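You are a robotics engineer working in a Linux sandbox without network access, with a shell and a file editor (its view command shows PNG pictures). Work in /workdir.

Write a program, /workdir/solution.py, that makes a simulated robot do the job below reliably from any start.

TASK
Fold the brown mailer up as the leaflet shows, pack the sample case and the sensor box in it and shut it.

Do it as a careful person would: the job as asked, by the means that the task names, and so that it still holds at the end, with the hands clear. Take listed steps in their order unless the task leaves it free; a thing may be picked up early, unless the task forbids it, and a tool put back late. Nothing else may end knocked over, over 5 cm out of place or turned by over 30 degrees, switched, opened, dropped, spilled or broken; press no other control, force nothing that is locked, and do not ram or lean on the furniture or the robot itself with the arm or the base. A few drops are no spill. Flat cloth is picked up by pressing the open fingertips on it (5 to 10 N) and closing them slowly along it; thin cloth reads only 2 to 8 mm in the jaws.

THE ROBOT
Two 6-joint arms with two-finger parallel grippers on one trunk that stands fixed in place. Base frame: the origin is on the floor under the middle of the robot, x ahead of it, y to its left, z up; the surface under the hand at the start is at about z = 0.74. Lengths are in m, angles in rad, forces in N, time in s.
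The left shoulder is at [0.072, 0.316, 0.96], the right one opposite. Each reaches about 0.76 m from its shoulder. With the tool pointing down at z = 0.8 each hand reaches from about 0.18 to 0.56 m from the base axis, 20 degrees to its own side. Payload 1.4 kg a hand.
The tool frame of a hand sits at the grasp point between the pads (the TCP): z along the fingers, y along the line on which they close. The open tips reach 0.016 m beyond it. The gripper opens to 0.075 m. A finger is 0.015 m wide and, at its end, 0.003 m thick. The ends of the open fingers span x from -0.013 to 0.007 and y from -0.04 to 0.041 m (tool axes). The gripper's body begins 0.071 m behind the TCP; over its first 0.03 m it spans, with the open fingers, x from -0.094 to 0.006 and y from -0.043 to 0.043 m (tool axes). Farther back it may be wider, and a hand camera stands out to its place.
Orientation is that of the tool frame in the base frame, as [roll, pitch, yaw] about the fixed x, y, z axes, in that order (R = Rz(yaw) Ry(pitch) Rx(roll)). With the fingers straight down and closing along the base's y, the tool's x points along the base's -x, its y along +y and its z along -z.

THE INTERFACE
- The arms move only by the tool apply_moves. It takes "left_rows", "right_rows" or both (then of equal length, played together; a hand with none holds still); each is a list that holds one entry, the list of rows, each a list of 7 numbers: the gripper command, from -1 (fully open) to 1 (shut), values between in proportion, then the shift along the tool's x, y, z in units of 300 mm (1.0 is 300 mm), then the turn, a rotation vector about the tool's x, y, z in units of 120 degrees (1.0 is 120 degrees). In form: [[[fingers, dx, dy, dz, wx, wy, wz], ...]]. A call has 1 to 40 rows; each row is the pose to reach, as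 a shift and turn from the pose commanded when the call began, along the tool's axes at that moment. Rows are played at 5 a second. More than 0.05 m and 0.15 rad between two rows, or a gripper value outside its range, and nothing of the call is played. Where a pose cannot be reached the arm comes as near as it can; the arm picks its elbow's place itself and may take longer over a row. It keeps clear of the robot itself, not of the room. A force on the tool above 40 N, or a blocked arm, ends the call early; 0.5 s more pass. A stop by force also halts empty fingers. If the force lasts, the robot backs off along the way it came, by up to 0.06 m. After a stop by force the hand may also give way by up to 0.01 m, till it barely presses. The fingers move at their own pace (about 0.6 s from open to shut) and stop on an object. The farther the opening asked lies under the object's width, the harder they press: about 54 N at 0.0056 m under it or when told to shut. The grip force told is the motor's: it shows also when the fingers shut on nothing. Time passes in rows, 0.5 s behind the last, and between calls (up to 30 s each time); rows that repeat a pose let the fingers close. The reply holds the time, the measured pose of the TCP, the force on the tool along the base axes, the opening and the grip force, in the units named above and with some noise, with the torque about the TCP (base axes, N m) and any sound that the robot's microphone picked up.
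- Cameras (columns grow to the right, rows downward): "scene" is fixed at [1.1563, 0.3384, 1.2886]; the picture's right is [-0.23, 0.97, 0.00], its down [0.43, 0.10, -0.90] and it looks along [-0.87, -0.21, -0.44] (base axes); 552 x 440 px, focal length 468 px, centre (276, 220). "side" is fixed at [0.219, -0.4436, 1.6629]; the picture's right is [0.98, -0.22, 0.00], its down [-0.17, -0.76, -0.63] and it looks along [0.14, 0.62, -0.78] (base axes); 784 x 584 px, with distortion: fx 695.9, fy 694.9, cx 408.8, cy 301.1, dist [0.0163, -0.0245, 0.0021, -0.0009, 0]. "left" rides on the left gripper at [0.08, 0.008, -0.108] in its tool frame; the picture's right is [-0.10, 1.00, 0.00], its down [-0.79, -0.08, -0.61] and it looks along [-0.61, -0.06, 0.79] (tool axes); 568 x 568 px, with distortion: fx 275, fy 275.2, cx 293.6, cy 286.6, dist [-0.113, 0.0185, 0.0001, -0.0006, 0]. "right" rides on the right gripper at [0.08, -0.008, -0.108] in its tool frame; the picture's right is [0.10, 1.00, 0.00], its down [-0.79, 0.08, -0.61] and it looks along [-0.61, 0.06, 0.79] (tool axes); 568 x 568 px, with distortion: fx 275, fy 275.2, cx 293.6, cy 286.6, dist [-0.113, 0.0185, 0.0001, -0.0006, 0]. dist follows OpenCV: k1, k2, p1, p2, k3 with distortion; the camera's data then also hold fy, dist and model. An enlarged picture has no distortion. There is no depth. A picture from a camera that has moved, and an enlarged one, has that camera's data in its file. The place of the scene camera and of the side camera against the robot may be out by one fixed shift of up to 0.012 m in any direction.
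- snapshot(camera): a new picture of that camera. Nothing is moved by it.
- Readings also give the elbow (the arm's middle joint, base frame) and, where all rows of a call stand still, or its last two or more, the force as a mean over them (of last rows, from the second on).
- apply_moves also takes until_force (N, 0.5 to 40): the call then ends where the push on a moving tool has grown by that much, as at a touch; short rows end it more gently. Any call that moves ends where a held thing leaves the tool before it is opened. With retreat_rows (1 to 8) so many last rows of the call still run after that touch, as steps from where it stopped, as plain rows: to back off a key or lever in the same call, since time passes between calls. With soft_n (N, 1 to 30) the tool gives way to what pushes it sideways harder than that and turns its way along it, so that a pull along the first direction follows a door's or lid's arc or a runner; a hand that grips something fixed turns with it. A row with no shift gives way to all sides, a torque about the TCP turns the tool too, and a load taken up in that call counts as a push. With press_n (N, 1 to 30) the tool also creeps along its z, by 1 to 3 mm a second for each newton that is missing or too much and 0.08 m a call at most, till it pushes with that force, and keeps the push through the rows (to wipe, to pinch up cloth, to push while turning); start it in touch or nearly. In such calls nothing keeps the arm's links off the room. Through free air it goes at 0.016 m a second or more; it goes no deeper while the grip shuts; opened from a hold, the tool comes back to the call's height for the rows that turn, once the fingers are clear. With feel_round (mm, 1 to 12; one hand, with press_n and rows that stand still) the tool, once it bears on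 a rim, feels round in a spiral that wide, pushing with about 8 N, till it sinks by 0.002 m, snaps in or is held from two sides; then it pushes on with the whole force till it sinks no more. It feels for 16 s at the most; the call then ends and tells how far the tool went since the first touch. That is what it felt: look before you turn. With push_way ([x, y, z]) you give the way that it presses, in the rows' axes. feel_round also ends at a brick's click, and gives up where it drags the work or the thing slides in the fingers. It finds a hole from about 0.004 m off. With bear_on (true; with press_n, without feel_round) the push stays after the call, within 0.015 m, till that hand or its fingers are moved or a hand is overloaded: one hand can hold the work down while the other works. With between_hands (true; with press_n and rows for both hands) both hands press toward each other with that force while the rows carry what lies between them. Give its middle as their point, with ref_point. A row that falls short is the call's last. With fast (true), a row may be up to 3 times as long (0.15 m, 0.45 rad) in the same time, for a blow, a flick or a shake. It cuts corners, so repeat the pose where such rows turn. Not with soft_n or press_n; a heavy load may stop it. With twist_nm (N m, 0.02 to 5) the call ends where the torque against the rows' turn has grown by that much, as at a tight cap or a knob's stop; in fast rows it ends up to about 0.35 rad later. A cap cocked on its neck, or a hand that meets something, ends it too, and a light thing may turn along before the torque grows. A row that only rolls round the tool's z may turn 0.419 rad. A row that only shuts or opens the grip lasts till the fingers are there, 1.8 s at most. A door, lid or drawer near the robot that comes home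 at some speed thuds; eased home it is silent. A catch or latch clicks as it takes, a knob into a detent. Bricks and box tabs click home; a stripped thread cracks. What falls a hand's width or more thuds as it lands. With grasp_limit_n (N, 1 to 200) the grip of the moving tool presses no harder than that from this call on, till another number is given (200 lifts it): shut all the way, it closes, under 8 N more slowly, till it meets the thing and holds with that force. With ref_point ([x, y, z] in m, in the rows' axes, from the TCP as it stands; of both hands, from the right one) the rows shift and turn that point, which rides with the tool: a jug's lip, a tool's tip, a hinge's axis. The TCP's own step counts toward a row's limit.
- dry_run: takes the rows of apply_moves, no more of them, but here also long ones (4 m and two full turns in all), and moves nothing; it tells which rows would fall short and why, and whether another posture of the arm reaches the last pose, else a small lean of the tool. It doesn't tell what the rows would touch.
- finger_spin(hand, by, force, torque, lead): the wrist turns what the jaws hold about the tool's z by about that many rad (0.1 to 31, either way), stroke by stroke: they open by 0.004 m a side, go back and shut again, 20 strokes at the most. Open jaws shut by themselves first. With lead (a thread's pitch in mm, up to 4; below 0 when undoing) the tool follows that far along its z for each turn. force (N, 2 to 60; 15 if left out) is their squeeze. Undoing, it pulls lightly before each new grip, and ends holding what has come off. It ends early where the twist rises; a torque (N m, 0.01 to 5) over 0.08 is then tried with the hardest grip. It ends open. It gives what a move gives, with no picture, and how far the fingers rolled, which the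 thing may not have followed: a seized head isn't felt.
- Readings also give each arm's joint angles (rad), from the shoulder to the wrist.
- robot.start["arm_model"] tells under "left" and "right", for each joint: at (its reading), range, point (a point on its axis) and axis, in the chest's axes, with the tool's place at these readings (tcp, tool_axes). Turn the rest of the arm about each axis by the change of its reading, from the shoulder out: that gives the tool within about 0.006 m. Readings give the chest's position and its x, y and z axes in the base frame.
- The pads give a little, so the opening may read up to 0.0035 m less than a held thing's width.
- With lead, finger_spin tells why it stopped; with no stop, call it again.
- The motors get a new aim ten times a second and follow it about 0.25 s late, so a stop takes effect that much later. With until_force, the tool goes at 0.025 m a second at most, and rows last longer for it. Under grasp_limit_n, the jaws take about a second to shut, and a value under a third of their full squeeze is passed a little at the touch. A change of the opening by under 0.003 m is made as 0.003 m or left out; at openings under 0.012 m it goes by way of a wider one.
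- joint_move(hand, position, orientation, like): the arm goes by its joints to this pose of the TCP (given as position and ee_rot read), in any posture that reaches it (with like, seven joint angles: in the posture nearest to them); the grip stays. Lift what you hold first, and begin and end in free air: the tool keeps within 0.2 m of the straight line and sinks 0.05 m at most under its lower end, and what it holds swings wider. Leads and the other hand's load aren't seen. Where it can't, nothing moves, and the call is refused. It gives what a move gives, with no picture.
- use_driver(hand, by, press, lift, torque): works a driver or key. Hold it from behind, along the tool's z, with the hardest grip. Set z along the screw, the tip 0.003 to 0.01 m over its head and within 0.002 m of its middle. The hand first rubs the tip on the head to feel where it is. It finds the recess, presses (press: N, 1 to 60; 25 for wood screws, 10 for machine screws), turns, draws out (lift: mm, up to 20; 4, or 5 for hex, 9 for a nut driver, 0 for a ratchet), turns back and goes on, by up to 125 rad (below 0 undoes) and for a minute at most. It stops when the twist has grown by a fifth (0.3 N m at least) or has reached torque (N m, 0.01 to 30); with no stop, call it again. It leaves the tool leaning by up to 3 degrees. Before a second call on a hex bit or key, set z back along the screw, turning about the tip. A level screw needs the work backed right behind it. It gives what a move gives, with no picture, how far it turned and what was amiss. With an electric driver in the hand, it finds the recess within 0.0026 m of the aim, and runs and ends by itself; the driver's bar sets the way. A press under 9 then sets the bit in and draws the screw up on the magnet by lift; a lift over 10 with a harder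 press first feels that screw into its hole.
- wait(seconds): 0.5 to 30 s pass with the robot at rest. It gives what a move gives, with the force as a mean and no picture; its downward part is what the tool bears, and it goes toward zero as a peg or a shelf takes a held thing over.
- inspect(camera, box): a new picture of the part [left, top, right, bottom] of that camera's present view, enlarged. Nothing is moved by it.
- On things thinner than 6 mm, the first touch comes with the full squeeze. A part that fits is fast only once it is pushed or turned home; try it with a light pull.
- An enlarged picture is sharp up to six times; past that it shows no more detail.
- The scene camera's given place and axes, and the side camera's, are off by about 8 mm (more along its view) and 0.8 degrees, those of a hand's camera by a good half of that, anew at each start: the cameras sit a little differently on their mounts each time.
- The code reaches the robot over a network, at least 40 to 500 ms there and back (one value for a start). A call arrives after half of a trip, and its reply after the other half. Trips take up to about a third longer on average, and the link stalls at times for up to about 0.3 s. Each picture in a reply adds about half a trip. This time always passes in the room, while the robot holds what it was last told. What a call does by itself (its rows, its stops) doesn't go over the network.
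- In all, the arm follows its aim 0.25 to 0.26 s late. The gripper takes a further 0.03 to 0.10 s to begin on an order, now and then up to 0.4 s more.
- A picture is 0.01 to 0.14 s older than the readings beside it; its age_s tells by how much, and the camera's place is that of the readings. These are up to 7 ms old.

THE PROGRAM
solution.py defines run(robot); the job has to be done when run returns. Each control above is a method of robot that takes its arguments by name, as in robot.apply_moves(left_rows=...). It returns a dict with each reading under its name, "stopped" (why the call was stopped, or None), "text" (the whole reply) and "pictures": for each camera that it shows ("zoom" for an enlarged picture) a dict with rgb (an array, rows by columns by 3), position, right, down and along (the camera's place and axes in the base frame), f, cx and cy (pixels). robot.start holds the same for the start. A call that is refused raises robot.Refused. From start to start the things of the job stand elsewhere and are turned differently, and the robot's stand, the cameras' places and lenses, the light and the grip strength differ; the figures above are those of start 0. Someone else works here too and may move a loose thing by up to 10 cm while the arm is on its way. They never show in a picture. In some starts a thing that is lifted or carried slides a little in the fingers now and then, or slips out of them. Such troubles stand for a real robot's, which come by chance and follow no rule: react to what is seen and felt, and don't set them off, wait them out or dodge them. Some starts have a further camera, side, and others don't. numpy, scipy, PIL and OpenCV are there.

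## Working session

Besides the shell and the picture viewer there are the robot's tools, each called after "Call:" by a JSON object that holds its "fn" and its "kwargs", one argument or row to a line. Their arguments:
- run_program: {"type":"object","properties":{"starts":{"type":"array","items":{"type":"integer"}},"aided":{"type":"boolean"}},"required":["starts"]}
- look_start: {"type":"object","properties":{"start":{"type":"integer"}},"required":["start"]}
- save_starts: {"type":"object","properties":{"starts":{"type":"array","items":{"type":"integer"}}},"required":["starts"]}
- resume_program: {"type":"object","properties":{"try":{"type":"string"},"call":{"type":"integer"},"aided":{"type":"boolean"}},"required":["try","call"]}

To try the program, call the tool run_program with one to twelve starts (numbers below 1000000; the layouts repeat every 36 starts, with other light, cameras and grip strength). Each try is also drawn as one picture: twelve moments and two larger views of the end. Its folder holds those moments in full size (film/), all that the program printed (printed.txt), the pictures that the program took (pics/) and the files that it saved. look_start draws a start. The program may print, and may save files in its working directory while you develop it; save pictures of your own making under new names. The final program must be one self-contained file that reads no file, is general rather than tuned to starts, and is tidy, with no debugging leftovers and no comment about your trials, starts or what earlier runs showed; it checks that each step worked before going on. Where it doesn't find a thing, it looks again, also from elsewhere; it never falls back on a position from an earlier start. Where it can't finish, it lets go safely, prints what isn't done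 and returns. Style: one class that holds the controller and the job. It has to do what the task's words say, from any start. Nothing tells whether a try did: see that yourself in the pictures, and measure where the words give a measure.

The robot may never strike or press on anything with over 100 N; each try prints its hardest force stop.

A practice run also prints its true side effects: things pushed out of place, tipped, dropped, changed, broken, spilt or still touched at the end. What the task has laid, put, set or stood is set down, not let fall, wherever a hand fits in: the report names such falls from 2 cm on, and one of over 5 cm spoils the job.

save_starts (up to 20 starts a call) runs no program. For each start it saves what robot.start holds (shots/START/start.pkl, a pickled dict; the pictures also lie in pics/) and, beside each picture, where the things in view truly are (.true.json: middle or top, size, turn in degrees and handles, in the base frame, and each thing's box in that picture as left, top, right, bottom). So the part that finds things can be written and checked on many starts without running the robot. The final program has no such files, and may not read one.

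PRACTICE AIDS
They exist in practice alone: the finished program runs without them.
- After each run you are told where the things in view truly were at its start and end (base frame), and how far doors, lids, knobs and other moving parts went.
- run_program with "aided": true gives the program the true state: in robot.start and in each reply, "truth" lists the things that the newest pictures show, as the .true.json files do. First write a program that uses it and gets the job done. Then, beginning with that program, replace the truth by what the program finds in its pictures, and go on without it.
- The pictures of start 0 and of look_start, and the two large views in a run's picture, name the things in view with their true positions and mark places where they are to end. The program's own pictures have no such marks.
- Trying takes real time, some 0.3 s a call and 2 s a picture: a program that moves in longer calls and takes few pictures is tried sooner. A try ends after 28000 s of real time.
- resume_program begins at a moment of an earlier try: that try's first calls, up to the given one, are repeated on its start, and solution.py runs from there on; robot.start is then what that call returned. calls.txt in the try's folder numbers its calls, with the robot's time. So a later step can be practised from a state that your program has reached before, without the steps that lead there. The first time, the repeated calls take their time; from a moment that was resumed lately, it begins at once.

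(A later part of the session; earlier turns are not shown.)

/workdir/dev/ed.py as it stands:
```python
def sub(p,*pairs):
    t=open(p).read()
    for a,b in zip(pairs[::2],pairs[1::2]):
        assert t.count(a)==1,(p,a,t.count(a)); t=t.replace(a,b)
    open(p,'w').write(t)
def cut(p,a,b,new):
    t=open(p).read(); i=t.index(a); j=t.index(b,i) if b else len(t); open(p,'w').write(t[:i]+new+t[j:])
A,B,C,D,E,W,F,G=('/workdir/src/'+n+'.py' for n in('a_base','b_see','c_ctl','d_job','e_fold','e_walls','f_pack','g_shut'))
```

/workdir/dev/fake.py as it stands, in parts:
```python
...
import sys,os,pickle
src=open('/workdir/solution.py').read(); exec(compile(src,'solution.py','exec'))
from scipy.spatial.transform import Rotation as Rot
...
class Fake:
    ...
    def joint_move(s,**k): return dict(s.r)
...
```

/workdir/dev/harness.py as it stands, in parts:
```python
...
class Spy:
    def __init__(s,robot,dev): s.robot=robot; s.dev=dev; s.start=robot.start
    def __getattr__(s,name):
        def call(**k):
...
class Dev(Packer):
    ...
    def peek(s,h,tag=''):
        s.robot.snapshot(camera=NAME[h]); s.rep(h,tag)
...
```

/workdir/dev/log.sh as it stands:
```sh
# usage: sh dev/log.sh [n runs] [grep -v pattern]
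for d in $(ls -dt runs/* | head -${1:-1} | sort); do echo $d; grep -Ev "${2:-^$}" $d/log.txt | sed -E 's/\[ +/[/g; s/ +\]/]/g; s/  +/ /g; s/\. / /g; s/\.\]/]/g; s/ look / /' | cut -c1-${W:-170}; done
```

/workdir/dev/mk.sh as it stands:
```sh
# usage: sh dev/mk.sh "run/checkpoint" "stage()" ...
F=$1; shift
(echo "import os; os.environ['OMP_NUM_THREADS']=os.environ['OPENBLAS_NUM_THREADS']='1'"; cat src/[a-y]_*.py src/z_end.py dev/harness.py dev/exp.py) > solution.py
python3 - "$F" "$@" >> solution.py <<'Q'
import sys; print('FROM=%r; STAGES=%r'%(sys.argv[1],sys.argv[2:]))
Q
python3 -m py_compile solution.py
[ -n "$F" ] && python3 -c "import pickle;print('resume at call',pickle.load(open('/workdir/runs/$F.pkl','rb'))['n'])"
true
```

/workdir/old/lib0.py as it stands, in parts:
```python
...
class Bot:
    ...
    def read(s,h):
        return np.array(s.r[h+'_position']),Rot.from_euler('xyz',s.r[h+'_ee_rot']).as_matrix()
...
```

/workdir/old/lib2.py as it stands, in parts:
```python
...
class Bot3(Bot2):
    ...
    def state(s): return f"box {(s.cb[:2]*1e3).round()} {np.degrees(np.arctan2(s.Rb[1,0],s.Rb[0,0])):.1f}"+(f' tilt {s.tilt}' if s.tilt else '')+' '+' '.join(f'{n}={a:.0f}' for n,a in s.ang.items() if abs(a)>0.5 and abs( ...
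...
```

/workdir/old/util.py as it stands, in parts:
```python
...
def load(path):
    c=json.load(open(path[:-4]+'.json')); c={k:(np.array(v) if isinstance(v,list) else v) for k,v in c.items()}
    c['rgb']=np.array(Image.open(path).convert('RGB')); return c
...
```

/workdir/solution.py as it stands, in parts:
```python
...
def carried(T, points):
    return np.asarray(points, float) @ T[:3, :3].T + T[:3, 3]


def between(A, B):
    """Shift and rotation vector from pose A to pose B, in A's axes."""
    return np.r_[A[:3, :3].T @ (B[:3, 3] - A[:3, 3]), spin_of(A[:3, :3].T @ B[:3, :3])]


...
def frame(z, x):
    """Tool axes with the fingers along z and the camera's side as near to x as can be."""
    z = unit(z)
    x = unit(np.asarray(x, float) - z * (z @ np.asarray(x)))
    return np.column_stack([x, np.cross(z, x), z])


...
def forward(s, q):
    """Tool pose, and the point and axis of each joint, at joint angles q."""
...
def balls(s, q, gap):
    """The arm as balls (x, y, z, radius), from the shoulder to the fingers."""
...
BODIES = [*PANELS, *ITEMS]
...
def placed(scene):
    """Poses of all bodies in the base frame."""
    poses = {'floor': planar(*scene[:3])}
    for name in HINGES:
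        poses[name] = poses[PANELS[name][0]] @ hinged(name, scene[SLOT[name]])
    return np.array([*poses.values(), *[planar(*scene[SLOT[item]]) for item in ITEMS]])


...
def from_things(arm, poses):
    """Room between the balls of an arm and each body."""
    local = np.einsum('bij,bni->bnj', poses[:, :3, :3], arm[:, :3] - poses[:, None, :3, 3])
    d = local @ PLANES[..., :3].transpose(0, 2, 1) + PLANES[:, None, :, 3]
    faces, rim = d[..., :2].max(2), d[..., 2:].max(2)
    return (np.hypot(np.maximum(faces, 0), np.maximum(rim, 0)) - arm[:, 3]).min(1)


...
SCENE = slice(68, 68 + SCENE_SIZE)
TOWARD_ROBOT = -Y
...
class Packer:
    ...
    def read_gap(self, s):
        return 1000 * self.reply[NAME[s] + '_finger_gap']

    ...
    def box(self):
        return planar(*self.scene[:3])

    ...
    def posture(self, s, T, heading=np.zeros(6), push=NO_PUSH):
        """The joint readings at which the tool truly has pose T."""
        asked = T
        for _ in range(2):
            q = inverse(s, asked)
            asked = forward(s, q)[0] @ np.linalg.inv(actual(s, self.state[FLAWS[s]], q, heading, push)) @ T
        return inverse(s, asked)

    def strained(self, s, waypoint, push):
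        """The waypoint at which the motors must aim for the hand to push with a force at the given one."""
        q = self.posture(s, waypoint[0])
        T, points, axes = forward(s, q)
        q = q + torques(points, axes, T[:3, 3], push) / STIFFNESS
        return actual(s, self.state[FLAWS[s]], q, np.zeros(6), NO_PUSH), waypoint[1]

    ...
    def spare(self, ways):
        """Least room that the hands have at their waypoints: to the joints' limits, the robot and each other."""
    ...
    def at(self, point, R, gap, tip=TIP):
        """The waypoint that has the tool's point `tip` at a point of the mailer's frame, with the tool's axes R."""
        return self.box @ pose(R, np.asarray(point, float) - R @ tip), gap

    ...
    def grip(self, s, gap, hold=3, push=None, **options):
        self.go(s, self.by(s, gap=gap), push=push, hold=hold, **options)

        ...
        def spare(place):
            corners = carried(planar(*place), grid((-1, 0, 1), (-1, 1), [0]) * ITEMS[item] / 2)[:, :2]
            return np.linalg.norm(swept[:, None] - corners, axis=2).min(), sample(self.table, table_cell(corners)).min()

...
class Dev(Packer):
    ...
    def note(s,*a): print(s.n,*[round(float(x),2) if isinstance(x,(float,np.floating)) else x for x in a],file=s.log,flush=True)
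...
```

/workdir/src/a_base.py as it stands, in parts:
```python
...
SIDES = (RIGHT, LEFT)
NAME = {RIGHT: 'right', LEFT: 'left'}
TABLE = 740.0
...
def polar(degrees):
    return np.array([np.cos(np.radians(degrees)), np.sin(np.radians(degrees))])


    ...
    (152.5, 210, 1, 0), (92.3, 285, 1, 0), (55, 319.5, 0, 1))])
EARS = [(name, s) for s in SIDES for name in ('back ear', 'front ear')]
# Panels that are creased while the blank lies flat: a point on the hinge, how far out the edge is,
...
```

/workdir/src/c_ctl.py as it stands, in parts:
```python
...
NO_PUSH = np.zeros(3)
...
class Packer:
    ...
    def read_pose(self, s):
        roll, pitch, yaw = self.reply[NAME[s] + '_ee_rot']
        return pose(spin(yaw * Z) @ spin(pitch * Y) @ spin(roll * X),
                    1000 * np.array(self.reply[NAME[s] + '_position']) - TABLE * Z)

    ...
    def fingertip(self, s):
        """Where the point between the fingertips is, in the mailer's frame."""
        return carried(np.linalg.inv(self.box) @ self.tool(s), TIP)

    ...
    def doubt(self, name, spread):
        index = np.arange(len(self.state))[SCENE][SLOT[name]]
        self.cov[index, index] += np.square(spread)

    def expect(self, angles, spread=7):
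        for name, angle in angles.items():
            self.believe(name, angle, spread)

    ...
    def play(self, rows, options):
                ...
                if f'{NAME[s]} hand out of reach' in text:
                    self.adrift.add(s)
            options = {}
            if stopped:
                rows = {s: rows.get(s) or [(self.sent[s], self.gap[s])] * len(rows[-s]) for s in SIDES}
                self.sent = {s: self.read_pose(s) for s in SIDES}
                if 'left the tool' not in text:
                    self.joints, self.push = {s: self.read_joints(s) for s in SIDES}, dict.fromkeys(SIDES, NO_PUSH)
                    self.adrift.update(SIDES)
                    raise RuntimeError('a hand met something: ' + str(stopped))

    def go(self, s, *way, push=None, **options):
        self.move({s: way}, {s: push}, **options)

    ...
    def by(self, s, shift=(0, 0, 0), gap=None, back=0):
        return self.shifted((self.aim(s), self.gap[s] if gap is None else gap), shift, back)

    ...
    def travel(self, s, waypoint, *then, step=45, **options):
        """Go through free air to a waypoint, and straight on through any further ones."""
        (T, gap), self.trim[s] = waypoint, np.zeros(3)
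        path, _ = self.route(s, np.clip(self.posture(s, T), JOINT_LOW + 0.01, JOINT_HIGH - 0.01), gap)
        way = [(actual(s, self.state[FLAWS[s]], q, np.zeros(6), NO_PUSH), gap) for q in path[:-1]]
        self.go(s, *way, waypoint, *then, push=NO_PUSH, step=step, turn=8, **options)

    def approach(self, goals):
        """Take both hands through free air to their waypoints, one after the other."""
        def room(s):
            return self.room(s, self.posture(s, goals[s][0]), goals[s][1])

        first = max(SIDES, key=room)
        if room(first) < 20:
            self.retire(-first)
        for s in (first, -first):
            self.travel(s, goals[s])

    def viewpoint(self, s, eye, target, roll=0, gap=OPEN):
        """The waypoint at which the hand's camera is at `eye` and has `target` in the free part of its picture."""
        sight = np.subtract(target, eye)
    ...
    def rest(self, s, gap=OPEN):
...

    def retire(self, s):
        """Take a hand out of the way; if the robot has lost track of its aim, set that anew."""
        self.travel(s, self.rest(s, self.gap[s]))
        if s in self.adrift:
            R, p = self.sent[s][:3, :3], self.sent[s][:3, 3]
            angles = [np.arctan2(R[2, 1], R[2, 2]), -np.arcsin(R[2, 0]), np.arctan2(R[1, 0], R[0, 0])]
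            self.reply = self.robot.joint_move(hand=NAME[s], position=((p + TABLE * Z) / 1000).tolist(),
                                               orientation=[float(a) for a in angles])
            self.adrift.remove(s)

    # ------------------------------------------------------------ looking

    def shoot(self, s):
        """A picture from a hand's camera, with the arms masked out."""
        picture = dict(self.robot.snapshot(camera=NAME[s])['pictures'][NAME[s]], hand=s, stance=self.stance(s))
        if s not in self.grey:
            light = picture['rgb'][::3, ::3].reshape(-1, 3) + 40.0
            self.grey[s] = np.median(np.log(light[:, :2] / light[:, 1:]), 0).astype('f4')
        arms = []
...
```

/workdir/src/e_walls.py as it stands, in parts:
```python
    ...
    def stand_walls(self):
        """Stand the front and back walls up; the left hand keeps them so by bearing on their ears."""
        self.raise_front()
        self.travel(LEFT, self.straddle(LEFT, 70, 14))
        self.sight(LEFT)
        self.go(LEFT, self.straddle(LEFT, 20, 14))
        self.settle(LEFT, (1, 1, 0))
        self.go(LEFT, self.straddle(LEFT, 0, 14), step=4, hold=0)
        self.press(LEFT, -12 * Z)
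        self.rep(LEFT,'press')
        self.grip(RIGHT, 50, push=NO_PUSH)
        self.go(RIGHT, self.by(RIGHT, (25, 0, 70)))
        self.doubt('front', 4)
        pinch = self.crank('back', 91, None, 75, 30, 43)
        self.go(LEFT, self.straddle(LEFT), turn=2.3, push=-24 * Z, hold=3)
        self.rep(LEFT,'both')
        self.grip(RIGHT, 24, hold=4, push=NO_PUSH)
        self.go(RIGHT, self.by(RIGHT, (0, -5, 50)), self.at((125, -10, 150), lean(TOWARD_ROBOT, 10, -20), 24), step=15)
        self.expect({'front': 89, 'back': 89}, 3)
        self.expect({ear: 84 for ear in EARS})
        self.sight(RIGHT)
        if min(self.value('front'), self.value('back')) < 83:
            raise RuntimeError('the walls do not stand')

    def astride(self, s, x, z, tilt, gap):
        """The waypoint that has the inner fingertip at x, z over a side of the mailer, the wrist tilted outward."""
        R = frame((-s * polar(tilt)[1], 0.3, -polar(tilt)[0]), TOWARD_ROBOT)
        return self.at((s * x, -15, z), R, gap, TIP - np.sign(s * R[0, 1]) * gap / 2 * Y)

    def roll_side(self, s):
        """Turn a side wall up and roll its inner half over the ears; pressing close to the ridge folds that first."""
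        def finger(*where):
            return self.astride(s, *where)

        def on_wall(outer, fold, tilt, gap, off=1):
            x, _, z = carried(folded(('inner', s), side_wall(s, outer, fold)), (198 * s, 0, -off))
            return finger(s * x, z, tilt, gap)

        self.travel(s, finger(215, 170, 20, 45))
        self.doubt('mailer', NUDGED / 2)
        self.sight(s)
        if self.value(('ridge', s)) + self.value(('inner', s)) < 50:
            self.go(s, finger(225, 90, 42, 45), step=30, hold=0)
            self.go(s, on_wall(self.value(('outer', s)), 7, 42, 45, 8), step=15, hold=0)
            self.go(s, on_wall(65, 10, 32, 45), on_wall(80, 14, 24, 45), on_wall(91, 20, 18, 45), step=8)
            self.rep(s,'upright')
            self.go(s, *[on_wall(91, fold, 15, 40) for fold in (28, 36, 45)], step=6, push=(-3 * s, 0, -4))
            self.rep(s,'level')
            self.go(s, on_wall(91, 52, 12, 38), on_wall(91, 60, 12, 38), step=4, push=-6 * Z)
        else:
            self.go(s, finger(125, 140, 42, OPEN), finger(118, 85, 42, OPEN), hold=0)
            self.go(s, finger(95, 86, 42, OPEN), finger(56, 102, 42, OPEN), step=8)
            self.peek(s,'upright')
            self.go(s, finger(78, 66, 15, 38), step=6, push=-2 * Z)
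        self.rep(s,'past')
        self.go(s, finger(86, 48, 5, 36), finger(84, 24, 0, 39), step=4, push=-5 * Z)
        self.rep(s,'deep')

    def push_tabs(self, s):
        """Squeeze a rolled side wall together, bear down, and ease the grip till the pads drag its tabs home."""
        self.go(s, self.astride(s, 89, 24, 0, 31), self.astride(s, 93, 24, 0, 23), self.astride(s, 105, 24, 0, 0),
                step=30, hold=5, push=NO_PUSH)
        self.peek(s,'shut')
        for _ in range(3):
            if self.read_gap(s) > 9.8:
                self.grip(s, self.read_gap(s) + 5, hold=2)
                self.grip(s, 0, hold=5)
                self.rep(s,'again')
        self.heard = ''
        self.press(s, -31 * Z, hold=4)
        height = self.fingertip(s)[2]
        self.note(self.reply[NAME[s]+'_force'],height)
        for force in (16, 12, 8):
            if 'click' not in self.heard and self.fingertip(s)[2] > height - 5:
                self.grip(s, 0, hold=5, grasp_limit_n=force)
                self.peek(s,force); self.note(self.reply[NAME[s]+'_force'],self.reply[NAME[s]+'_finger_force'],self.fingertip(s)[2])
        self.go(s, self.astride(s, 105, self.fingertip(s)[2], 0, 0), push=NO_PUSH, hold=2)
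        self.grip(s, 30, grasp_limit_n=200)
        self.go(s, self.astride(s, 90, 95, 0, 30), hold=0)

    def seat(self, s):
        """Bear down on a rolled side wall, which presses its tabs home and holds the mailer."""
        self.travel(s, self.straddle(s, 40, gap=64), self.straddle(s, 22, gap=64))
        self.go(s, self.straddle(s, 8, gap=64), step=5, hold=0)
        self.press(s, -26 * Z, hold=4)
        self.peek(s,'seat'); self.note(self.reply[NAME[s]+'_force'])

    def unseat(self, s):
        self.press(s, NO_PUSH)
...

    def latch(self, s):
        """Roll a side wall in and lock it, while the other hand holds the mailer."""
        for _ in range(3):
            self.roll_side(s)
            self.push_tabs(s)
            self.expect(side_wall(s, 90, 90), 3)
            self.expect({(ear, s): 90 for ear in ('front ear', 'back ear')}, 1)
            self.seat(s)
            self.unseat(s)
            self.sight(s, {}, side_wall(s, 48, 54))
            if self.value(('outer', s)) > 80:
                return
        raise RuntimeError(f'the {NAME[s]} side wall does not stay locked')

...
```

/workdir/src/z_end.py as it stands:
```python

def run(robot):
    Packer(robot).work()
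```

```bash
cd /workdir && W=150 sh dev/log.sh 1
```

```text
runs/087_start34
251 == roll_right()
253 r 0.84 d[-0.2 0.3 -0.2] box[370.5 -7.3 -91.4] e[4.5 -1.3 -0.4] lo=44!39(0.9)
256 upright r err [10.8 0.1 0.1] gap 44.8 true box[366 -6 -91] ro:90 rr:12 ri:9 rw:-4 lo:39
257 level r err [9.3 0.8 0.9] gap 39.4 true box[366 -6 -91] ro:90 rr:66 ri:12 lo:39
258 past r err [9.7 1.4 8.5] gap 39.6 true box[366 -6 -91] ro:90 rr:70 ri:24 lo:39
259 deep r err [-5.3 -2.4 -6.2] gap 39.2 true box[366 -6 -91] front:91 ro:89 rr:98 ri:59 lo:39
261 shut r err [-0.3 -1.6 -4.8] gap 8.4 true box[366 -6 -91] front:91 ro:90 rr:68 ri:112 lo:39
261 TIGHT ['right'] {'body': -4}
262 > right hand out of reach, approached as far as the arm can: row 3 (row 3: the arm would meet the robot's body; short by 0.02 m and 0.07 rad)
262 [3.4, 2.8, 21.9] 17.05
262 TIGHT ['right'] {'body': -4}
264 16 r err [-0.7 -5.4 -7.6] gap 8.4 true box[366 -6 -91] front:91 ro:90 rr:68 ri:112 lo:39
264 [2.8, 2.7, 22.7] 40.0 16.44
264 TIGHT ['right'] {'body': -4}
266 12 r err [-0.7 -5.3 -7.6] gap 8.4 true box[366 -6 -91] front:91 ro:90 rr:68 ri:112 lo:39
266 [2.7, 3.6, 21.6] 40.2 16.44
266 TIGHT ['right'] {'body': -4}
268 8 r err [-0.7 -5.3 -7.6] gap 8.4 true box[366 -6 -91] front:91 ro:90 rr:68 ri:112 lo:39
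268 [0.9, 2.3, 22.6] 40.2 16.44
276 seat r err [-8.5 2.6 6.9] gap 63.0 true box[367 -5 -91] front:91 ro:52 rr:37 ri:82 lbe:97 lo:39
276 [3.2, -0.5, 24.4]
279 r 0.81 d[0.6 -0.2 -0.7] box[370.5 -7.1 -91.4] e[3.5 -2.1 -0.4] ro=51(-) rr=54!46(0.9) ri=57!66(1.0) lbe=94!97(0.6) lo=44!39(-)
281 r 0.82 d[-0.2 0.6 -0.1] box[371.1 -7.2 -91.7] e[4.1 -2.2 -0.7] front=92(0.8) rr=52!46(1.0) ri=58!66(0.9) lo=40(1.0)
284 upright r err [5.2 11.4 6.8] gap 74.8 true box[367 -5 -91] ro:82 rr:46 ri:66
285 past r err [-1 7.1 6.9] gap 37.6 true box[367 -5 -91] ro:84 rr:48 ri:69
286 deep r err [-10.5 8.2 18.9] gap 38.4 true box[367 -5 -91] ro:85 rr:42 ri:95
288 shut r err [-0.8 10.3 10.6] gap 8.4 true box[367 -4 -91] ro:90 rr:69 ri:111
288 TIGHT ['right'] {'body': -3}
289 [2.8, 3.7, 26.5] 28.27
289 TIGHT ['right'] {'body': -3}
291 16 r err [-1.1 6 1.3] gap 9.2 true box[367 -4 -91] ro:90 rr:70 ri:110
291 [1.2, 2.5, 25.1] 19.8 25.32
291 TIGHT ['right'] {'body': -3}
293 12 r err [-1.9 5.5 -8.4] gap 9.2 true box[367 -4 -91] ro:90 rr:70 ri:110
293 [2.3, 3.1, 15.2] 11.9 15.61
301 seat r err [-8.7 2.9 6.5] gap 63.6 true box[367 -4 -91] rr:39 ri:81
301 [1.8, 0.8, 23.6]
304 r 0.82 d[0.6 0.2 -0.3] box[370.7 -6.8 -91.6] e[2.7 -2.8 -0.6] rr=54!46(1.0) ri=57!66(0.9)
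306 r 0.85 d[0.8 0.1 -0.1] box[371.6 -6 -91.9] e[3.6 -2 -0.9] rr=53!46(1.0) ri=58!66(1.0) lo=36!39(1.0)
309 upright r err [4.9 8.9 4.4] gap 75.0 true box[368 -4 -91] ro:82 rr:46 ri:66 lo:39
310 past r err [-2.2 6.8 6.9] gap 38.0 true box[368 -4 -92] ro:84 rr:48 ri:69 lo:39
311 deep r err [-11.6 8.2 17.5] gap 39.0 true box[368 -4 -92] ro:86 rr:44 ri:94 lo:39
313 shut r err [-0.9 8.7 14.4] gap 8.4 true box[368 -4 -92] ro:90 rr:66 ri:114 lo:39
313 TIGHT ['right'] {'body': -3}
314 [0.4, 1.1, 29.5] 31.27
314 TIGHT ['right'] {'body': -3}
315 > heard: click, click
316 16 r err [-1 5 -2.7] gap 9.4 true box[368 -4 -92] ro:90 rr:82 ri:99 lo:39
316 [2.1, 3.2, 21.4] 16.1 21.31
324 seat r err [-5.7 0.3 0.2] gap 64.0 true box[368 -4 -92] ro:90 rr:95 ri:86 rw:4 lo:39
324 [1.3, -0.9, 24.1]
327 r 0.59 d[-0.3 0.3 -0.1] box[371.3 -6.3 -91.9] e[3.3 -2.3 0.1] lid=-0!-7(0.0) ro=91(1.0) rr=89!95(0.6) ri=90(-) rw=-0!4(0.0) lo=36!39(-)
327 CHECKPOINT roll_right t 690.2 real 213 cpu 5
327 == roll_left()
331 seat r err [-3.5 -0 -1.1] gap 64.0 true box[368 -4 -92] rr:95 ri:86 rw:4 lo:39
331 [-0.2, 0.5, 24.4]
335 l 0.58 d[-0.7 2.7 0.1] box[371.1 -6.7 -91.2] e[3.1 -2.7 0.8] lid=-0!-7(-) rr=90!95(0.4) ri=89!86(0.7) rw=-0!4(0.2) lo=39(0.8)
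338 upright l err [-9.7 1.6 1] gap 45.2 true box[368 -4 -91] rr:95 ri:86 rw:4 lbe:90 lo:90 lr:15 li:10
339 level l err [-2.4 2.4 -3.4] gap 40.0 true box[368 -4 -91] rr:95 ri:85 rw:4 lbe:90 lo:90 lr:84 li:9
340 past l err [-0.3 3.5 -1.7] gap 37.2 true box[368 -4 -91] rr:95 ri:85 rw:4 lbe:90 lo:90 lr:100 li:14
341 deep l err [4.9 -0.2 -5.6] gap 40.2 true box[368 -4 -91] rr:95 ri:85 rw:4 lbe:90 lo:90 lr:99 li:54
343 shut l err [-1.2 -1.3 -7] gap 8.4 true box[368 -4 -91] rr:95 ri:86 rw:4 lbe:90 lo:90 lr:75 li:105
344 [2.1, -1.8, 29.2] 13.54
345 > heard: click, click
346 16 l err [-5.3 -3.8 -19.3] gap 9.2 true box[368 -4 -91] rr:95 ri:85 rw:4 lbe:90 lo:90 lr:84 li:96
346 [1.6, -1.6, 22.7] 18.4 4.76
353 seat l err [-0 -6.1 -1.2] gap 63.6 true box[368 -4 -91] rr:95 ri:85 rw:4 lbe:90 lo:90 lr:94 li:86
353 [-3.9, 2.7, 30.8]
356 l 0.55 d[0.3 0.8 -0.4] box[370.2 -6.3 -91.3] e[2.2 -2.3 -0.3] lid=-0!-7(0.1) rr=90!95(0.5) ri=89!85(0.9) rw=-0!4(0.3) lbe=90(-) lo=91(-) lr=90!93(
358 CHECKPOINT roll_left t 750.3 real 300 cpu 7
```

```bash
cd /workdir && cat > dev/exp.py <<'Q'
def grips(self,s=1):
    F=lambda:'%.0f/%.1f'%(self.reply['right_finger_force'],self.read_gap(s))
    for name,seq in (('lim',[(0,16),(0,10)]),('lim',[(0,16),(0,10)]),('gap',[(7.4,200),(8.6,200)]),('gap',[(8.0,200),(8.6,200)]),('gap',[(8.6,200),(9.2,200)]),('gap',[(6.6,200),(9.2,200)]),('gap',[(7.4,200),(7.4,200)])):
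      for reopen in (0,1):
        if reopen: self.grip(s,14,hold=2)
        self.grip(s,0,hold=5,grasp_limit_n=200); out=[F()]
        for g,l in seq:
            self.grip(s,g,hold=5,grasp_limit_n=l); out+=[(g,l),F()]
        self.note(reopen,*out)
    for l in (8,10,12,10,12):
        self.grip(s,14,hold=2); self.grip(s,0,hold=7,grasp_limit_n=l); self.note('from open',l,F())
    for g in (7.8,7.2,7.8,7.2):
        self.grip(s,14,hold=2); self.grip(s,g,hold=5,grasp_limit_n=200); self.note('from open',g,F())
Dev.grips=grips
Q
sh dev/mk.sh "086_start34/shut1" "grips()"
cat > tmp/t.py <<'Q'
import pickle,sys
exec(open('/workdir/solution.py').read())
b=Dev.__new__(Dev); b.__dict__.update(pickle.load(open('/workdir/runs/086_start34/shut1.pkl','rb')))
for X_ in (365,375,385):
  b.state[SCENE][:3]=X_,0,-90
  for y,l in ((-15,.3),(-12,.2),(-20,.2),(-28,.12)):
    out=[]
    for py in (0,4,8):
        R=frame((0,l,-1),TOWARD_ROBOT); w=b.at((105,y,24),R,9)
        st=b.strained(1,w,b.box[:3,:3]@np.array([0,py,-31.])); out.append(b.spare({1:[st]}))
    arm=balls(1,b.posture(1,w[0]),9); arm[:,:3]=carried(w[0]@np.linalg.inv(forward(1,b.posture(1,w[0]))[0]),arm[:,:3])
    print(X_,y,l,np.array(out),'lid %.0f'%from_things(arm,placed(b.scene))[BODIES.index('lid')],between(w[0],st[0])[:3])
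Q
python3 tmp/t.py
```

```text
resume at call 265
365 -15 0.3 [-0.4 16.3 34.3] lid 6 [ 24.9 -32.7  35.7]
365 -12 0.2 [22.7 39.5 57.8] lid -6 [  6.3 -26.3  42.9]
365 -20 0.2 [15.3 32.  50.1] lid -5 [  5.2 -26.2  41.4]
365 -28 0.12 [24.9 41.5 59.5] lid -12 [-12.2 -21.   43.9]
375 -15 0.3 [ 8.7 25.6 43.8] lid 6 [ 26.7 -32.8  37.4]
375 -12 0.2 [32.  49.  67.3] lid -6 [  7.8 -26.5  44.9]
375 -20 0.2 [24.6 41.4 59.7] lid -5 [  6.6 -26.3  43.3]
375 -28 0.12 [34.3 51.1 69.2] lid -12 [-11.  -21.2  45.9]
385 -15 0.3 [17.8 34.8 53.2] lid 6 [ 28.5 -32.8  39.1]
385 -12 0.2 [41.3 58.4 76.9] lid -6 [  9.3 -26.7  46.9]
385 -20 0.2 [33.9 50.8 69.2] lid -5 [  8.1 -26.5  45.3]
385 -28 0.12 [43.8 60.6 78.9] lid -12 [ -9.8 -21.5  48. ]
```

Call:
{"fn": "resume_program", "kwargs": {
  "try": "086_start34",
  "call": 265
}}

```text
start 34: the program ran to its end; ended at 717 s after 67 calls; force stops 0; side effects: mailer right side is still touched; mailer right inner is still touched; mailer left front ear is still touched; mailer flap is still touched; mailer left back ear is still touched; picture: runs/088_start34/film.png
truly, at the start (base frame, m): brown mailer middle [0.372, 0.141, 0.741], turned -177.0 degrees; sample case middle [0.402, 0.397, 0.749], turned -155.0 degrees; brown mailer inside top [0.372, 0.137, 0.743], turned -177.0 degrees; sensor box middle [0.594, -0.283, 0.75], turned 33.0 degrees; brown mailer front wall middle [0.366, 0.24, 0.741], turned to 0.0 degrees (shut 90.0, open 0.0); brown mailer right front ear middle [0.231, 0.231, 0.741], turned to -0.0 degrees (shut 90.0, open 0.0); brown mailer right outer wall middle [0.231, 0.133, 0.741], turned to -0.0 degrees (shut 90.0, open 0.0); brown mailer right wall top middle [0.195, 0.131, 0.741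], turned to -0.0 degrees (shut 90.0, open 0.0); brown mailer left front ear middle [0.501, 0.246, 0.741], turned to -0.0 degrees (shut 90.0, open 0.0); brown mailer back wall middle [0.377, 0.042, 0.741], turned to -0.0 degrees (shut 90.0, open 0.0); brown mailer left outer wall middle [0.513, 0.149, 0.741], turned to 0.0 degrees (shut 90.0, open 0.0); brown mailer right inner wall middle [0.16, 0.129, 0.741], turned to -0.0 degrees (shut 90.0, open 0.0); brown mailer right back ear middle [0.243, 0.036, 0.741], turned to 0.0 degrees (shut 90.0, open 0.0); brown mailer left wall top middle [0.548, 0.151, 0.741], turned to 0.0 degrees (shut 90.0, open 0.0); brown mailer left back ear middle [0.512, 0.051, 0.741], turned to 0.0 degrees (shut 90.0, open 0.0); brown mailer left inner wall middle [0.584, 0.153, 0.741], turned to 0.0 degrees (shut 90.0, open 0.0)
truly, at the end (base frame, m): brown mailer middle [0.369, -0.005, 0.742], turned -91.0 degrees; sample case middle [0.402, 0.397, 0.749], turned -155.0 degrees; brown mailer inside top [0.373, -0.005, 0.743], turned -91.0 degrees; sensor box middle [0.455, -0.374, 0.75], turned 31.0 degrees; brown mailer right front ear middle [0.331, -0.109, 0.772], turned to 89.6 degrees (shut 90.0, open 0.0); brown mailer right inner wall middle [0.366, -0.107, 0.777], turned to 110.6 degrees (shut 90.0, open 0.0); brown mailer right outer wall middle [0.366, -0.113, 0.774], turned to 90.0 degrees (shut 90.0, open 0.0); brown mailer right wall top middle [0.366, -0.11, 0.808], turned to 69.4 degrees (shut 90.0, open 0.0); brown mailer left front ear middle [0.335, 0.102, 0.772], turned to 87.7 degrees (shut 90.0, open 0.0); brown mailer left back ear middle [0.407, 0.097, 0.772], turned to 94.5 degrees (shut 90.0, open 0.0);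 brown mailer left outer wall middle [0.372, 0.129, 0.762], turned to 39.2 degrees (shut 90.0, open 0.0); brown mailer left wall top middle [0.372, 0.157, 0.785], turned to 0.7 degrees (shut 90.0, open 0.0); brown mailer front wall middle [0.303, -0.003, 0.774], turned to 91.2 degrees (shut 90.0, open 0.0); brown mailer back wall middle [0.435, -0.006, 0.774], turned to 90.8 degrees (shut 90.0, open 0.0); brown mailer left lid wing middle [0.444, 0.115, 0.872], turned to 0.3 degrees (shut 90.0, open 0.0); brown mailer left inner wall middle [0.373, 0.183, 0.808], turned to 0.8 degrees (shut 90.0, open 0.0)
truly, parts that move: brown mailer front wall turns from 90 (shut) to 0 (open) degrees: 0 at the start, 0 to 91.2 on the way, 91.2 at the end; brown mailer right front ear turns from 90 (shut) to 0 (open) degrees: -0 at the start, -0 to 89.7 on the way, 89.6 at the end; brown mailer right outer wall turns from 90 (shut) to 0 (open) degrees: -0 at the start, -0 to 90.1 on the way, 90 at the end; brown mailer right wall top turns from 90 (shut) to 0 (open) degrees: -0 at the start, -0 to 97.8 on the way, 69.4 at the end; brown mailer left front ear turns from 90 (shut) to 0 (open) degrees: -0 at the start, -0 to 87.7 on the way, 87.7 at the end; brown mailer back wall turns from 90 (shut) to 0 (open) degrees: -0 at the start, -0 to 91.2 on the way, 90.8 at the end; brown mailer left outer wall turns from 90 (shut) to 0 (open) degrees: 0 at the start, 0 to 39.2 on the way, 39.2 at the end; brown mailer right inner wall turns from 90 (shut) to 0 (open) degrees: -0 at the start, -0 to 112.2 on the way, 110.6 at the end
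```

```bash
cd /workdir && W=150 sh dev/log.sh 1
```

```text
runs/088_start34
265 == grips()
268 0 46/8.4 (0, 16) 20/8.8 (0, 10) 12/9.0
272 1 32/8.6 (0, 16) 31/8.6 (0, 10) 31/8.6
275 0 32/8.6 (0, 16) 31/8.6 (0, 10) 31/8.6
279 1 59/8.4 (0, 16) 20/8.8 (0, 10) 12/9.0
282 0 59/8.4 (7.4, 200) 15/9.0 (8.6, 200) 59/8.4
286 1 59/8.4 (7.4, 200) 14/9.0 (8.6, 200) 59/8.4
289 0 59/8.4 (8.0, 200) 59/8.4 (8.6, 200) 17/8.8
293 1 59/8.4 (8.0, 200) 58/8.4 (8.6, 200) 25/8.8
296 0 25/8.8 (8.6, 200) 25/8.8 (9.2, 200) 20/8.8
300 1 59/8.4 (8.6, 200) 26/8.8 (9.2, 200) 21/9.0
303 0 20/8.8 (6.6, 200) 20/8.8 (9.2, 200) 25/8.8
307 1 59/8.4 (6.6, 200) 20/8.8 (9.2, 200) 26/8.8
310 0 27/8.8 (7.4, 200) 27/8.8 (7.4, 200) 26/8.8
314 1 59/8.4 (7.4, 200) 14/9.0 (7.4, 200) 14/9.0
316 from open 8 19/8.8
318 from open 10 19/8.8
320 from open 12 13/9.0
322 from open 10 11/9.0
324 from open 12 12/9.0
326 from open 7.8 34/8.6
328 from open 7.2 38/8.6
330 from open 7.8 10/9.0
332 from open 7.2 16/9.0
332 CHECKPOINT grips t 716.6 real 227 cpu 1
```

```bash
cd /workdir && python3 - <<'Q'
exec(open('dev/ed.py').read())
cut(W,"    def push_tabs(self, s):","    def seat(self, s):",'''    def push_tabs(self, s):
        """Squeeze a rolled side wall together, and bear down with a grip so light that the pads drag its tabs home."""
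        self.go(s, self.astride(s, 89, 26, 0, 31), self.astride(s, 93, 26, 0, 23), self.astride(s, 105, 26, 0, 0),
                step=30, hold=5, push=NO_PUSH)
        for _ in range(4):
            self.grip(s, 0, hold=5, grasp_limit_n=16)
            self.note('grip',self.read_gap(s),self.reply[NAME[s]+'_finger_force'])
            if self.read_gap(s) < 9.8 and self.reply[NAME[s] + '_finger_force'] < 25:
                break
            self.grip(s, self.read_gap(s) + 5, hold=2, grasp_limit_n=200)
            self.grip(s, 0, hold=5)
        self.heard, height = '', self.fingertip(s)[2]
        for force, squeeze in ((24, 16), (34, 16), (34, 10)):
            if 'click' not in self.heard and self.fingertip(s)[2] > height - 12:
                self.go(s, self.by(s), push=(4 * s, force / 4, -force), hold=5, grasp_limit_n=squeeze)
                self.peek(s,force); self.note(self.reply[NAME[s]+'_force'],self.reply[NAME[s]+'_finger_force'],self.fingertip(s)[2])
        self.go(s, self.astride(s, 105, self.fingertip(s)[2], 0, 0), push=NO_PUSH, hold=2)
        self.grip(s, 30, grasp_limit_n=200)
        self.go(s, self.astride(s, 90, 95, 0, 30), hold=0)

''')
sub(W,"0.3, -polar(tilt)[0]), TOWARD_ROBOT)\n        return self.at((s * x, -15, z)","0.34, -polar(tilt)[0]), TOWARD_ROBOT)\n        return self.at((s * x, -12, z)",
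"finger(84, 24, 0, 39), step=4, push=-5 * Z)","finger(84, 26, 0, 39), step=4, push=-4 * Z)",
"        self.expect({ear: 84 for ear in EARS})\n","        self.expect({ear: 84 for ear in EARS})\n        for panel in TOP:\n            self.doubt(panel, 3)\n",
"            self.seat(s)\n            self.unseat(s)\n","            for panel in TOP:\n                self.doubt(panel, 2)\n            self.seat(s)\n            self.unseat(s)\n")
sub(A,"EARS = [","WINGS = [('wing', s) for s in SIDES]\nTOP = ['lid', 'flap', *WINGS]\nEARS = [")
cut(C,"    def retire(self, s):","    # ------------------------------------------------------------ looking",'''    def retire(self, s):
        self.travel(s, self.rest(s, self.gap[s]))

''')
sub(C,'''        self.go(s, *way, waypoint, *then, push=NO_PUSH, step=step, turn=8, **options)
''','''        self.go(s, *way, waypoint, *then, push=NO_PUSH, step=step, turn=8, **options)
        if s in self.adrift:
            self.aim_anew(s)

    def aim_anew(self, s):
        """After a pose that it could not reach, tell the robot outright where the hand belongs."""
        R, p = self.sent[s][:3, :3], self.sent[s][:3, 3]
        angles = np.arctan2(R[2, 1], R[2, 2]), -np.arcsin(R[2, 0]), np.arctan2(R[1, 0], R[0, 0])
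        try:
            self.reply = self.robot.joint_move(hand=NAME[s], position=((p + TABLE * Z) / 1000).tolist(),
                                               orientation=list(map(float, angles)))
            self.adrift.remove(s)
        except self.robot.Refused:
            self.sent[s] = self.read_pose(s)
''',"                    self.adrift.update(SIDES)\n","")
sub('dev/harness.py',"s.start=robot.start\n","s.start=robot.start; s.Refused=robot.Refused\n")
open('dev/exp.py','w').write('''
def jm(self):
    self.note(self.reply['left_force'],between(self.sent[1],self.read_pose(1))*[1,1,1,57,57,57]); t=self.reply['clock']
    self.adrift.add(1); self.aim_anew(1); self.note(self.adrift,self.reply['clock']-t,self.reply['text'][:150].replace('\\n',' | '))
    self.note(self.reply['left_force'],between(self.sent[1],self.read_pose(1))*[1,1,1,57,57,57])
Dev.jm=jm
''')
Q
sh dev/mk.sh "074_start34/stand_walls" "jm()" "roll_right()" "roll_left()"
```

```text
resume at call 251
```

Call:
{"fn": "resume_program", "kwargs": {
  "try": "074_start34",
  "call": 251,
  "aided": true
}}

```text
start 34: the program ran to its end; ended at 695 s after 76 calls; force stops 0; side effects: mailer left front ear is still touched; mailer left back ear is still touched; picture: runs/089_start34/film.png
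truly, at the start (base frame, m): brown mailer middle [0.372, 0.141, 0.741], turned -177.0 degrees; sample case middle [0.402, 0.397, 0.749], turned -155.0 degrees; brown mailer inside top [0.372, 0.137, 0.743], turned -177.0 degrees; sensor box middle [0.594, -0.283, 0.75], turned 33.0 degrees; brown mailer front wall middle [0.366, 0.24, 0.741], turned to 0.0 degrees (shut 90.0, open 0.0); brown mailer right front ear middle [0.231, 0.231, 0.741], turned to -0.0 degrees (shut 90.0, open 0.0); brown mailer right outer wall middle [0.231, 0.133, 0.741], turned to -0.0 degrees (shut 90.0, open 0.0); brown mailer right wall top middle [0.195, 0.131, 0.741], turned to -0.0 degrees (shut 90.0, open 0.0); brown mailer left front ear middle [0.501, 0.246, 0.741], turned to -0.0 degrees (shut 90.0, open 0.0); brown mailer back wall middle [0.377, 0.042, 0.741], turned to -0.0 degrees (shut 90.0, open 0.0); brown mailer left outer wall middle [0.513, 0.149, 0.741], turned to 0.0 degrees (shut 90.0, open 0.0); brown mailer right inner wall middle [0.16, 0.129, 0.741], turned to -0.0 degrees (shut 90.0, open 0.0); brown mailer right back ear middle [0.243, 0.036, 0.741], turned to 0.0 degrees (shut 90.0, open 0.0); brown mailer left wall top middle [0.548, 0.151, 0.741], turned to 0.0 degrees (shut 90.0, open 0.0); brown mailer left back ear middle [0.512, 0.051, 0.741], turned to 0.0 degrees (shut 90.0, open 0.0); brown mailer left inner wall middle [0.584, 0.153, 0.741], turned to 0.0 degrees (shut 90.0, open 0.0)
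truly, at the end (base frame, m): brown mailer middle [0.368, -0.004, 0.742], turned -92.0 degrees; sample case middle [0.402, 0.397, 0.749], turned -155.0 degrees; brown mailer inside top [0.372, -0.004, 0.743], turned -92.0 degrees; sensor box middle [0.455, -0.374, 0.75], turned 31.0 degrees; brown mailer left front ear middle [0.335, 0.103, 0.772], turned to 87.4 degrees (shut 90.0, open 0.0); brown mailer left back ear middle [0.406, 0.097, 0.772], turned to 94.8 degrees (shut 90.0, open 0.0); brown mailer left outer wall middle [0.372, 0.13, 0.762], turned to 39.2 degrees (shut 90.0, open 0.0); brown mailer left wall top middle [0.373, 0.157, 0.785], turned to 0.7 degrees (shut 90.0, open 0.0); brown mailer right lid wing middle [0.428, -0.127, 0.873], turned to -1.5 degrees (shut 90.0, open 0.0); brown mailer front wall middle [0.302, -0.002, 0.774], turned to 90.9 degrees (shut 90.0, open 0.0); brown mailer back wall middle [0.433, -0.006, 0.774], turned to 91.9 degrees (shut 90.0, open 0.0); brown mailer right inner wall middle [0.364, -0.127, 0.81], turned to 72.5 degrees (shut 90.0, open 0.0); brown mailer left lid wing middle [0.435, 0.115, 0.873], turned to 0.3 degrees (shut 90.0, open 0.0); brown mailer lid middle [0.431, -0.006, 0.871], turned to -1.2 degrees (shut 90.0, open 0.0); brown mailer left inner wall middle [0.373, 0.184, 0.808], turned to 0.8 degrees (shut 90.0, open 0.0); brown mailer right wall top middle [0.363, -0.156, 0.793], turned to 35.4 degrees (shut 90.0, open 0.0)
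truly, parts that move: brown mailer front wall turns from 90 (shut) to 0 (open) degrees: 0 at the start, 0 to 92 on the way, 90.9 at the end; brown mailer right front ear turns from 90 (shut) to 0 (open) degrees: -0 at the start, -0 to 90 on the way, 88.6 at the end; brown mailer right outer wall turns from 90 (shut) to 0 (open) degrees: -0 at the start, -0 to 90.5 on the way, 48.6 at the end; brown mailer right wall top turns from 90 (shut) to 0 (open) degrees: -0 at the start, -0 to 71.4 on the way, 35.4 at the end; brown mailer left front ear turns from 90 (shut) to 0 (open) degrees: -0 at the start, -0 to 88.3 on the way, 87.4 at the end; brown mailer back wall turns from 90 (shut) to 0 (open) degrees: -0 at the start, -0 to 92 on the way, 91.9 at the end; brown mailer left outer wall turns from 90 (shut) to 0 (open) degrees: 0 at the start, 0 to 39.2 on the way, 39.2 at the end; brown mailer right inner wall turns from 90 (shut) to 0 (open) degrees: -0 at the start, -0 to 122.8 on the way, 72.5 at the end

  File "<string>", line 1, in <module>
  File "solution.py", line 1671, in roll_right
    self.latch(RIGHT)
    ~~~~~~~~~~^^^^^^^
  File "solution.py", line 1658, in latch
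    raise RuntimeError(f'the {NAME[s]} side wall does not stay locked')
RuntimeError: the right side wall does not stay locked
```

```bash
cd /workdir && W=190 sh dev/log.sh 1 "upright|level|past"
```

```text
runs/089_start34
251 == jm()
251 [-7.9, -4.2, 27.6] [0.9 -0.7 -0.9 0.4 -1.1 0.2]
252 set() 1.0 clock: 551.9 | left_position: [0.3622, 0.0738, 0.7974] | left_ee_rot: [3.054, -0.484, -1.538] | left_force: [-7.2, -3.0, 28.2] | left_moment: [0.93, -0.74, 0.
252 [-7.2, -3.0, 28.2] [3.4 -1.2 -0.4 0.4 -0.5 0.2]
252 CHECKPOINT jm t 551.9 real 1 cpu 0
252 == roll_right()
254 r 0.82 d[0.3 0.2 -0.3] box[370.6 -6.9 -91.4] e[4.6 -0.9 -0.4] lo=45!39(-)
260 deep r err [-5 -4.6 -5.7] gap 39.2 true box[366 -6 -91] front:91 ro:90 rr:71 ri:86 lo:39
262 grip 8.8 20.5
264 24 r err [1.1 -6 -8.1] gap 8.8 true box[366 -6 -91] front:91 ro:90 rr:68 ri:112 lo:39
264 [-3.6, 6.6, 22.1] 20.8 17.91
266 34 r err [3 -6.4 -18] gap 9.2 true box[366 -6 -91] front:91 ro:90 rr:69 ri:112 lo:39
266 [-5.9, 7.0, 24.3] 19.3 8.05
274 seat r err [-7.2 -6.6 4] gap 63.8 true box[367 -5 -91] front:91 ro:47 rr:36 ri:85 lo:39
274 [1.7, 0.3, 30.0]
277 r 0.74 d[0.2 0.2 -0.2] box[370.3 -6.9 -91.4] e[3.3 -1.9 -0.4] ro=46(-) rr=53!38(-) ri=54!66(0.9) lo=45!39(-)
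279 r 0.84 d[0.2 1.3 -0.1] box[370.2 -6.7 -91.7] e[3.2 -1.7 -0.7] front=92(0.9) rr=46!38(1.0) ri=57!66(0.9) lo=44!39(0.8)
284 deep r err [-2.6 -6.6 -6] gap 39.6 true box[367 -5 -91] ro:89 rr:53 ri:107 lo:39
286 grip 8.6 20.8
288 24 r err [-0.1 -6.8 -8.2] gap 8.6 true box[367 -5 -91] ro:90 rr:60 ri:120 lo:39
288 [-5.0, 8.2, 19.5] 20.8 17.77
290 34 r err [1.8 -8.3 -17] gap 9.0 true box[367 -5 -91] ro:90 rr:62 ri:118 lo:39
290 [-4.0, 7.4, 24.8] 19.2 8.99
292 34 r err [1.9 -7.7 -23.1] gap 9.0 true box[367 -5 -91] ro:90 rr:63 ri:117 lo:39
292 [-4.5, 7.7, 20.2] 11.9 2.89
300 seat r err [-6.3 -5.9 4.3] gap 64.0 true box[367 -5 -91] ro:49 rr:33 ri:87 lo:39
300 [1.5, 0.6, 29.4]
303 r 0.84 d[0.2 0 -0.2] box[370.1 -6.6 -91.7] e[3.1 -1.6 -0.7] rr=54!36(1.0) ri=56!71(0.9) lo=44!39(-)
305 r 0.86 d[0.9 0.4 -0.1] box[370.5 -5.8 -91.8] e[3.5 -0.8 -0.8] rr=47!36(1.0) ri=59!71(0.9) lo=42!39(1.0)
310 deep r err [-0.1 -6.2 -7.1] gap 38.8 true box[367 -4 -92] ro:89 rr:51 ri:111 lo:39
312 grip 8.6 20.2
314 24 r err [0.2 -7 -8.6] gap 8.6 true box[367 -4 -92] ro:90 rr:60 ri:119 lo:39
314 [-3.6, 7.3, 19.5] 17.8 17.42
316 34 r err [2.3 -8.4 -19.1] gap 9.0 true box[367 -4 -92] ro:90 rr:63 ri:117 lo:39
316 [-4.9, 6.9, 21.7] 17.0 6.87
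324 seat r err [-6.4 -3.8 4.4] gap 64.0 true box[368 -4 -92] rr:33 ri:88 lo:39
324 [2.2, 0.4, 30.3]
327 r 0.77 d[-0 0.1 -0.1] box[370.2 -5.9 -91.8] e[2.2 -1.9 0.2] rr=54!35(1.0) ri=55!72(0.9) lo=43!39(-)
327 Traceback (most recent call last):
 File "solution.py", line 1763, in run
 b.note('==',st); eval('b.'+st); b.save(''.join(c for c in st if c.isalnum() or c in '-_'))
 ~~~~^^^^^^^^^
 File "<string>", line 1, in <module>
 File "solution.py", line 1671, in roll_right
 self.latch(RIGHT)
 ~~~~~~~~~~^^^^^^^
 File "solution.py", line 1658, in latch
 raise RuntimeError(f'the {NAME[s]} side wall does not stay locked')
RuntimeError: the right side wall does not stay locked
```

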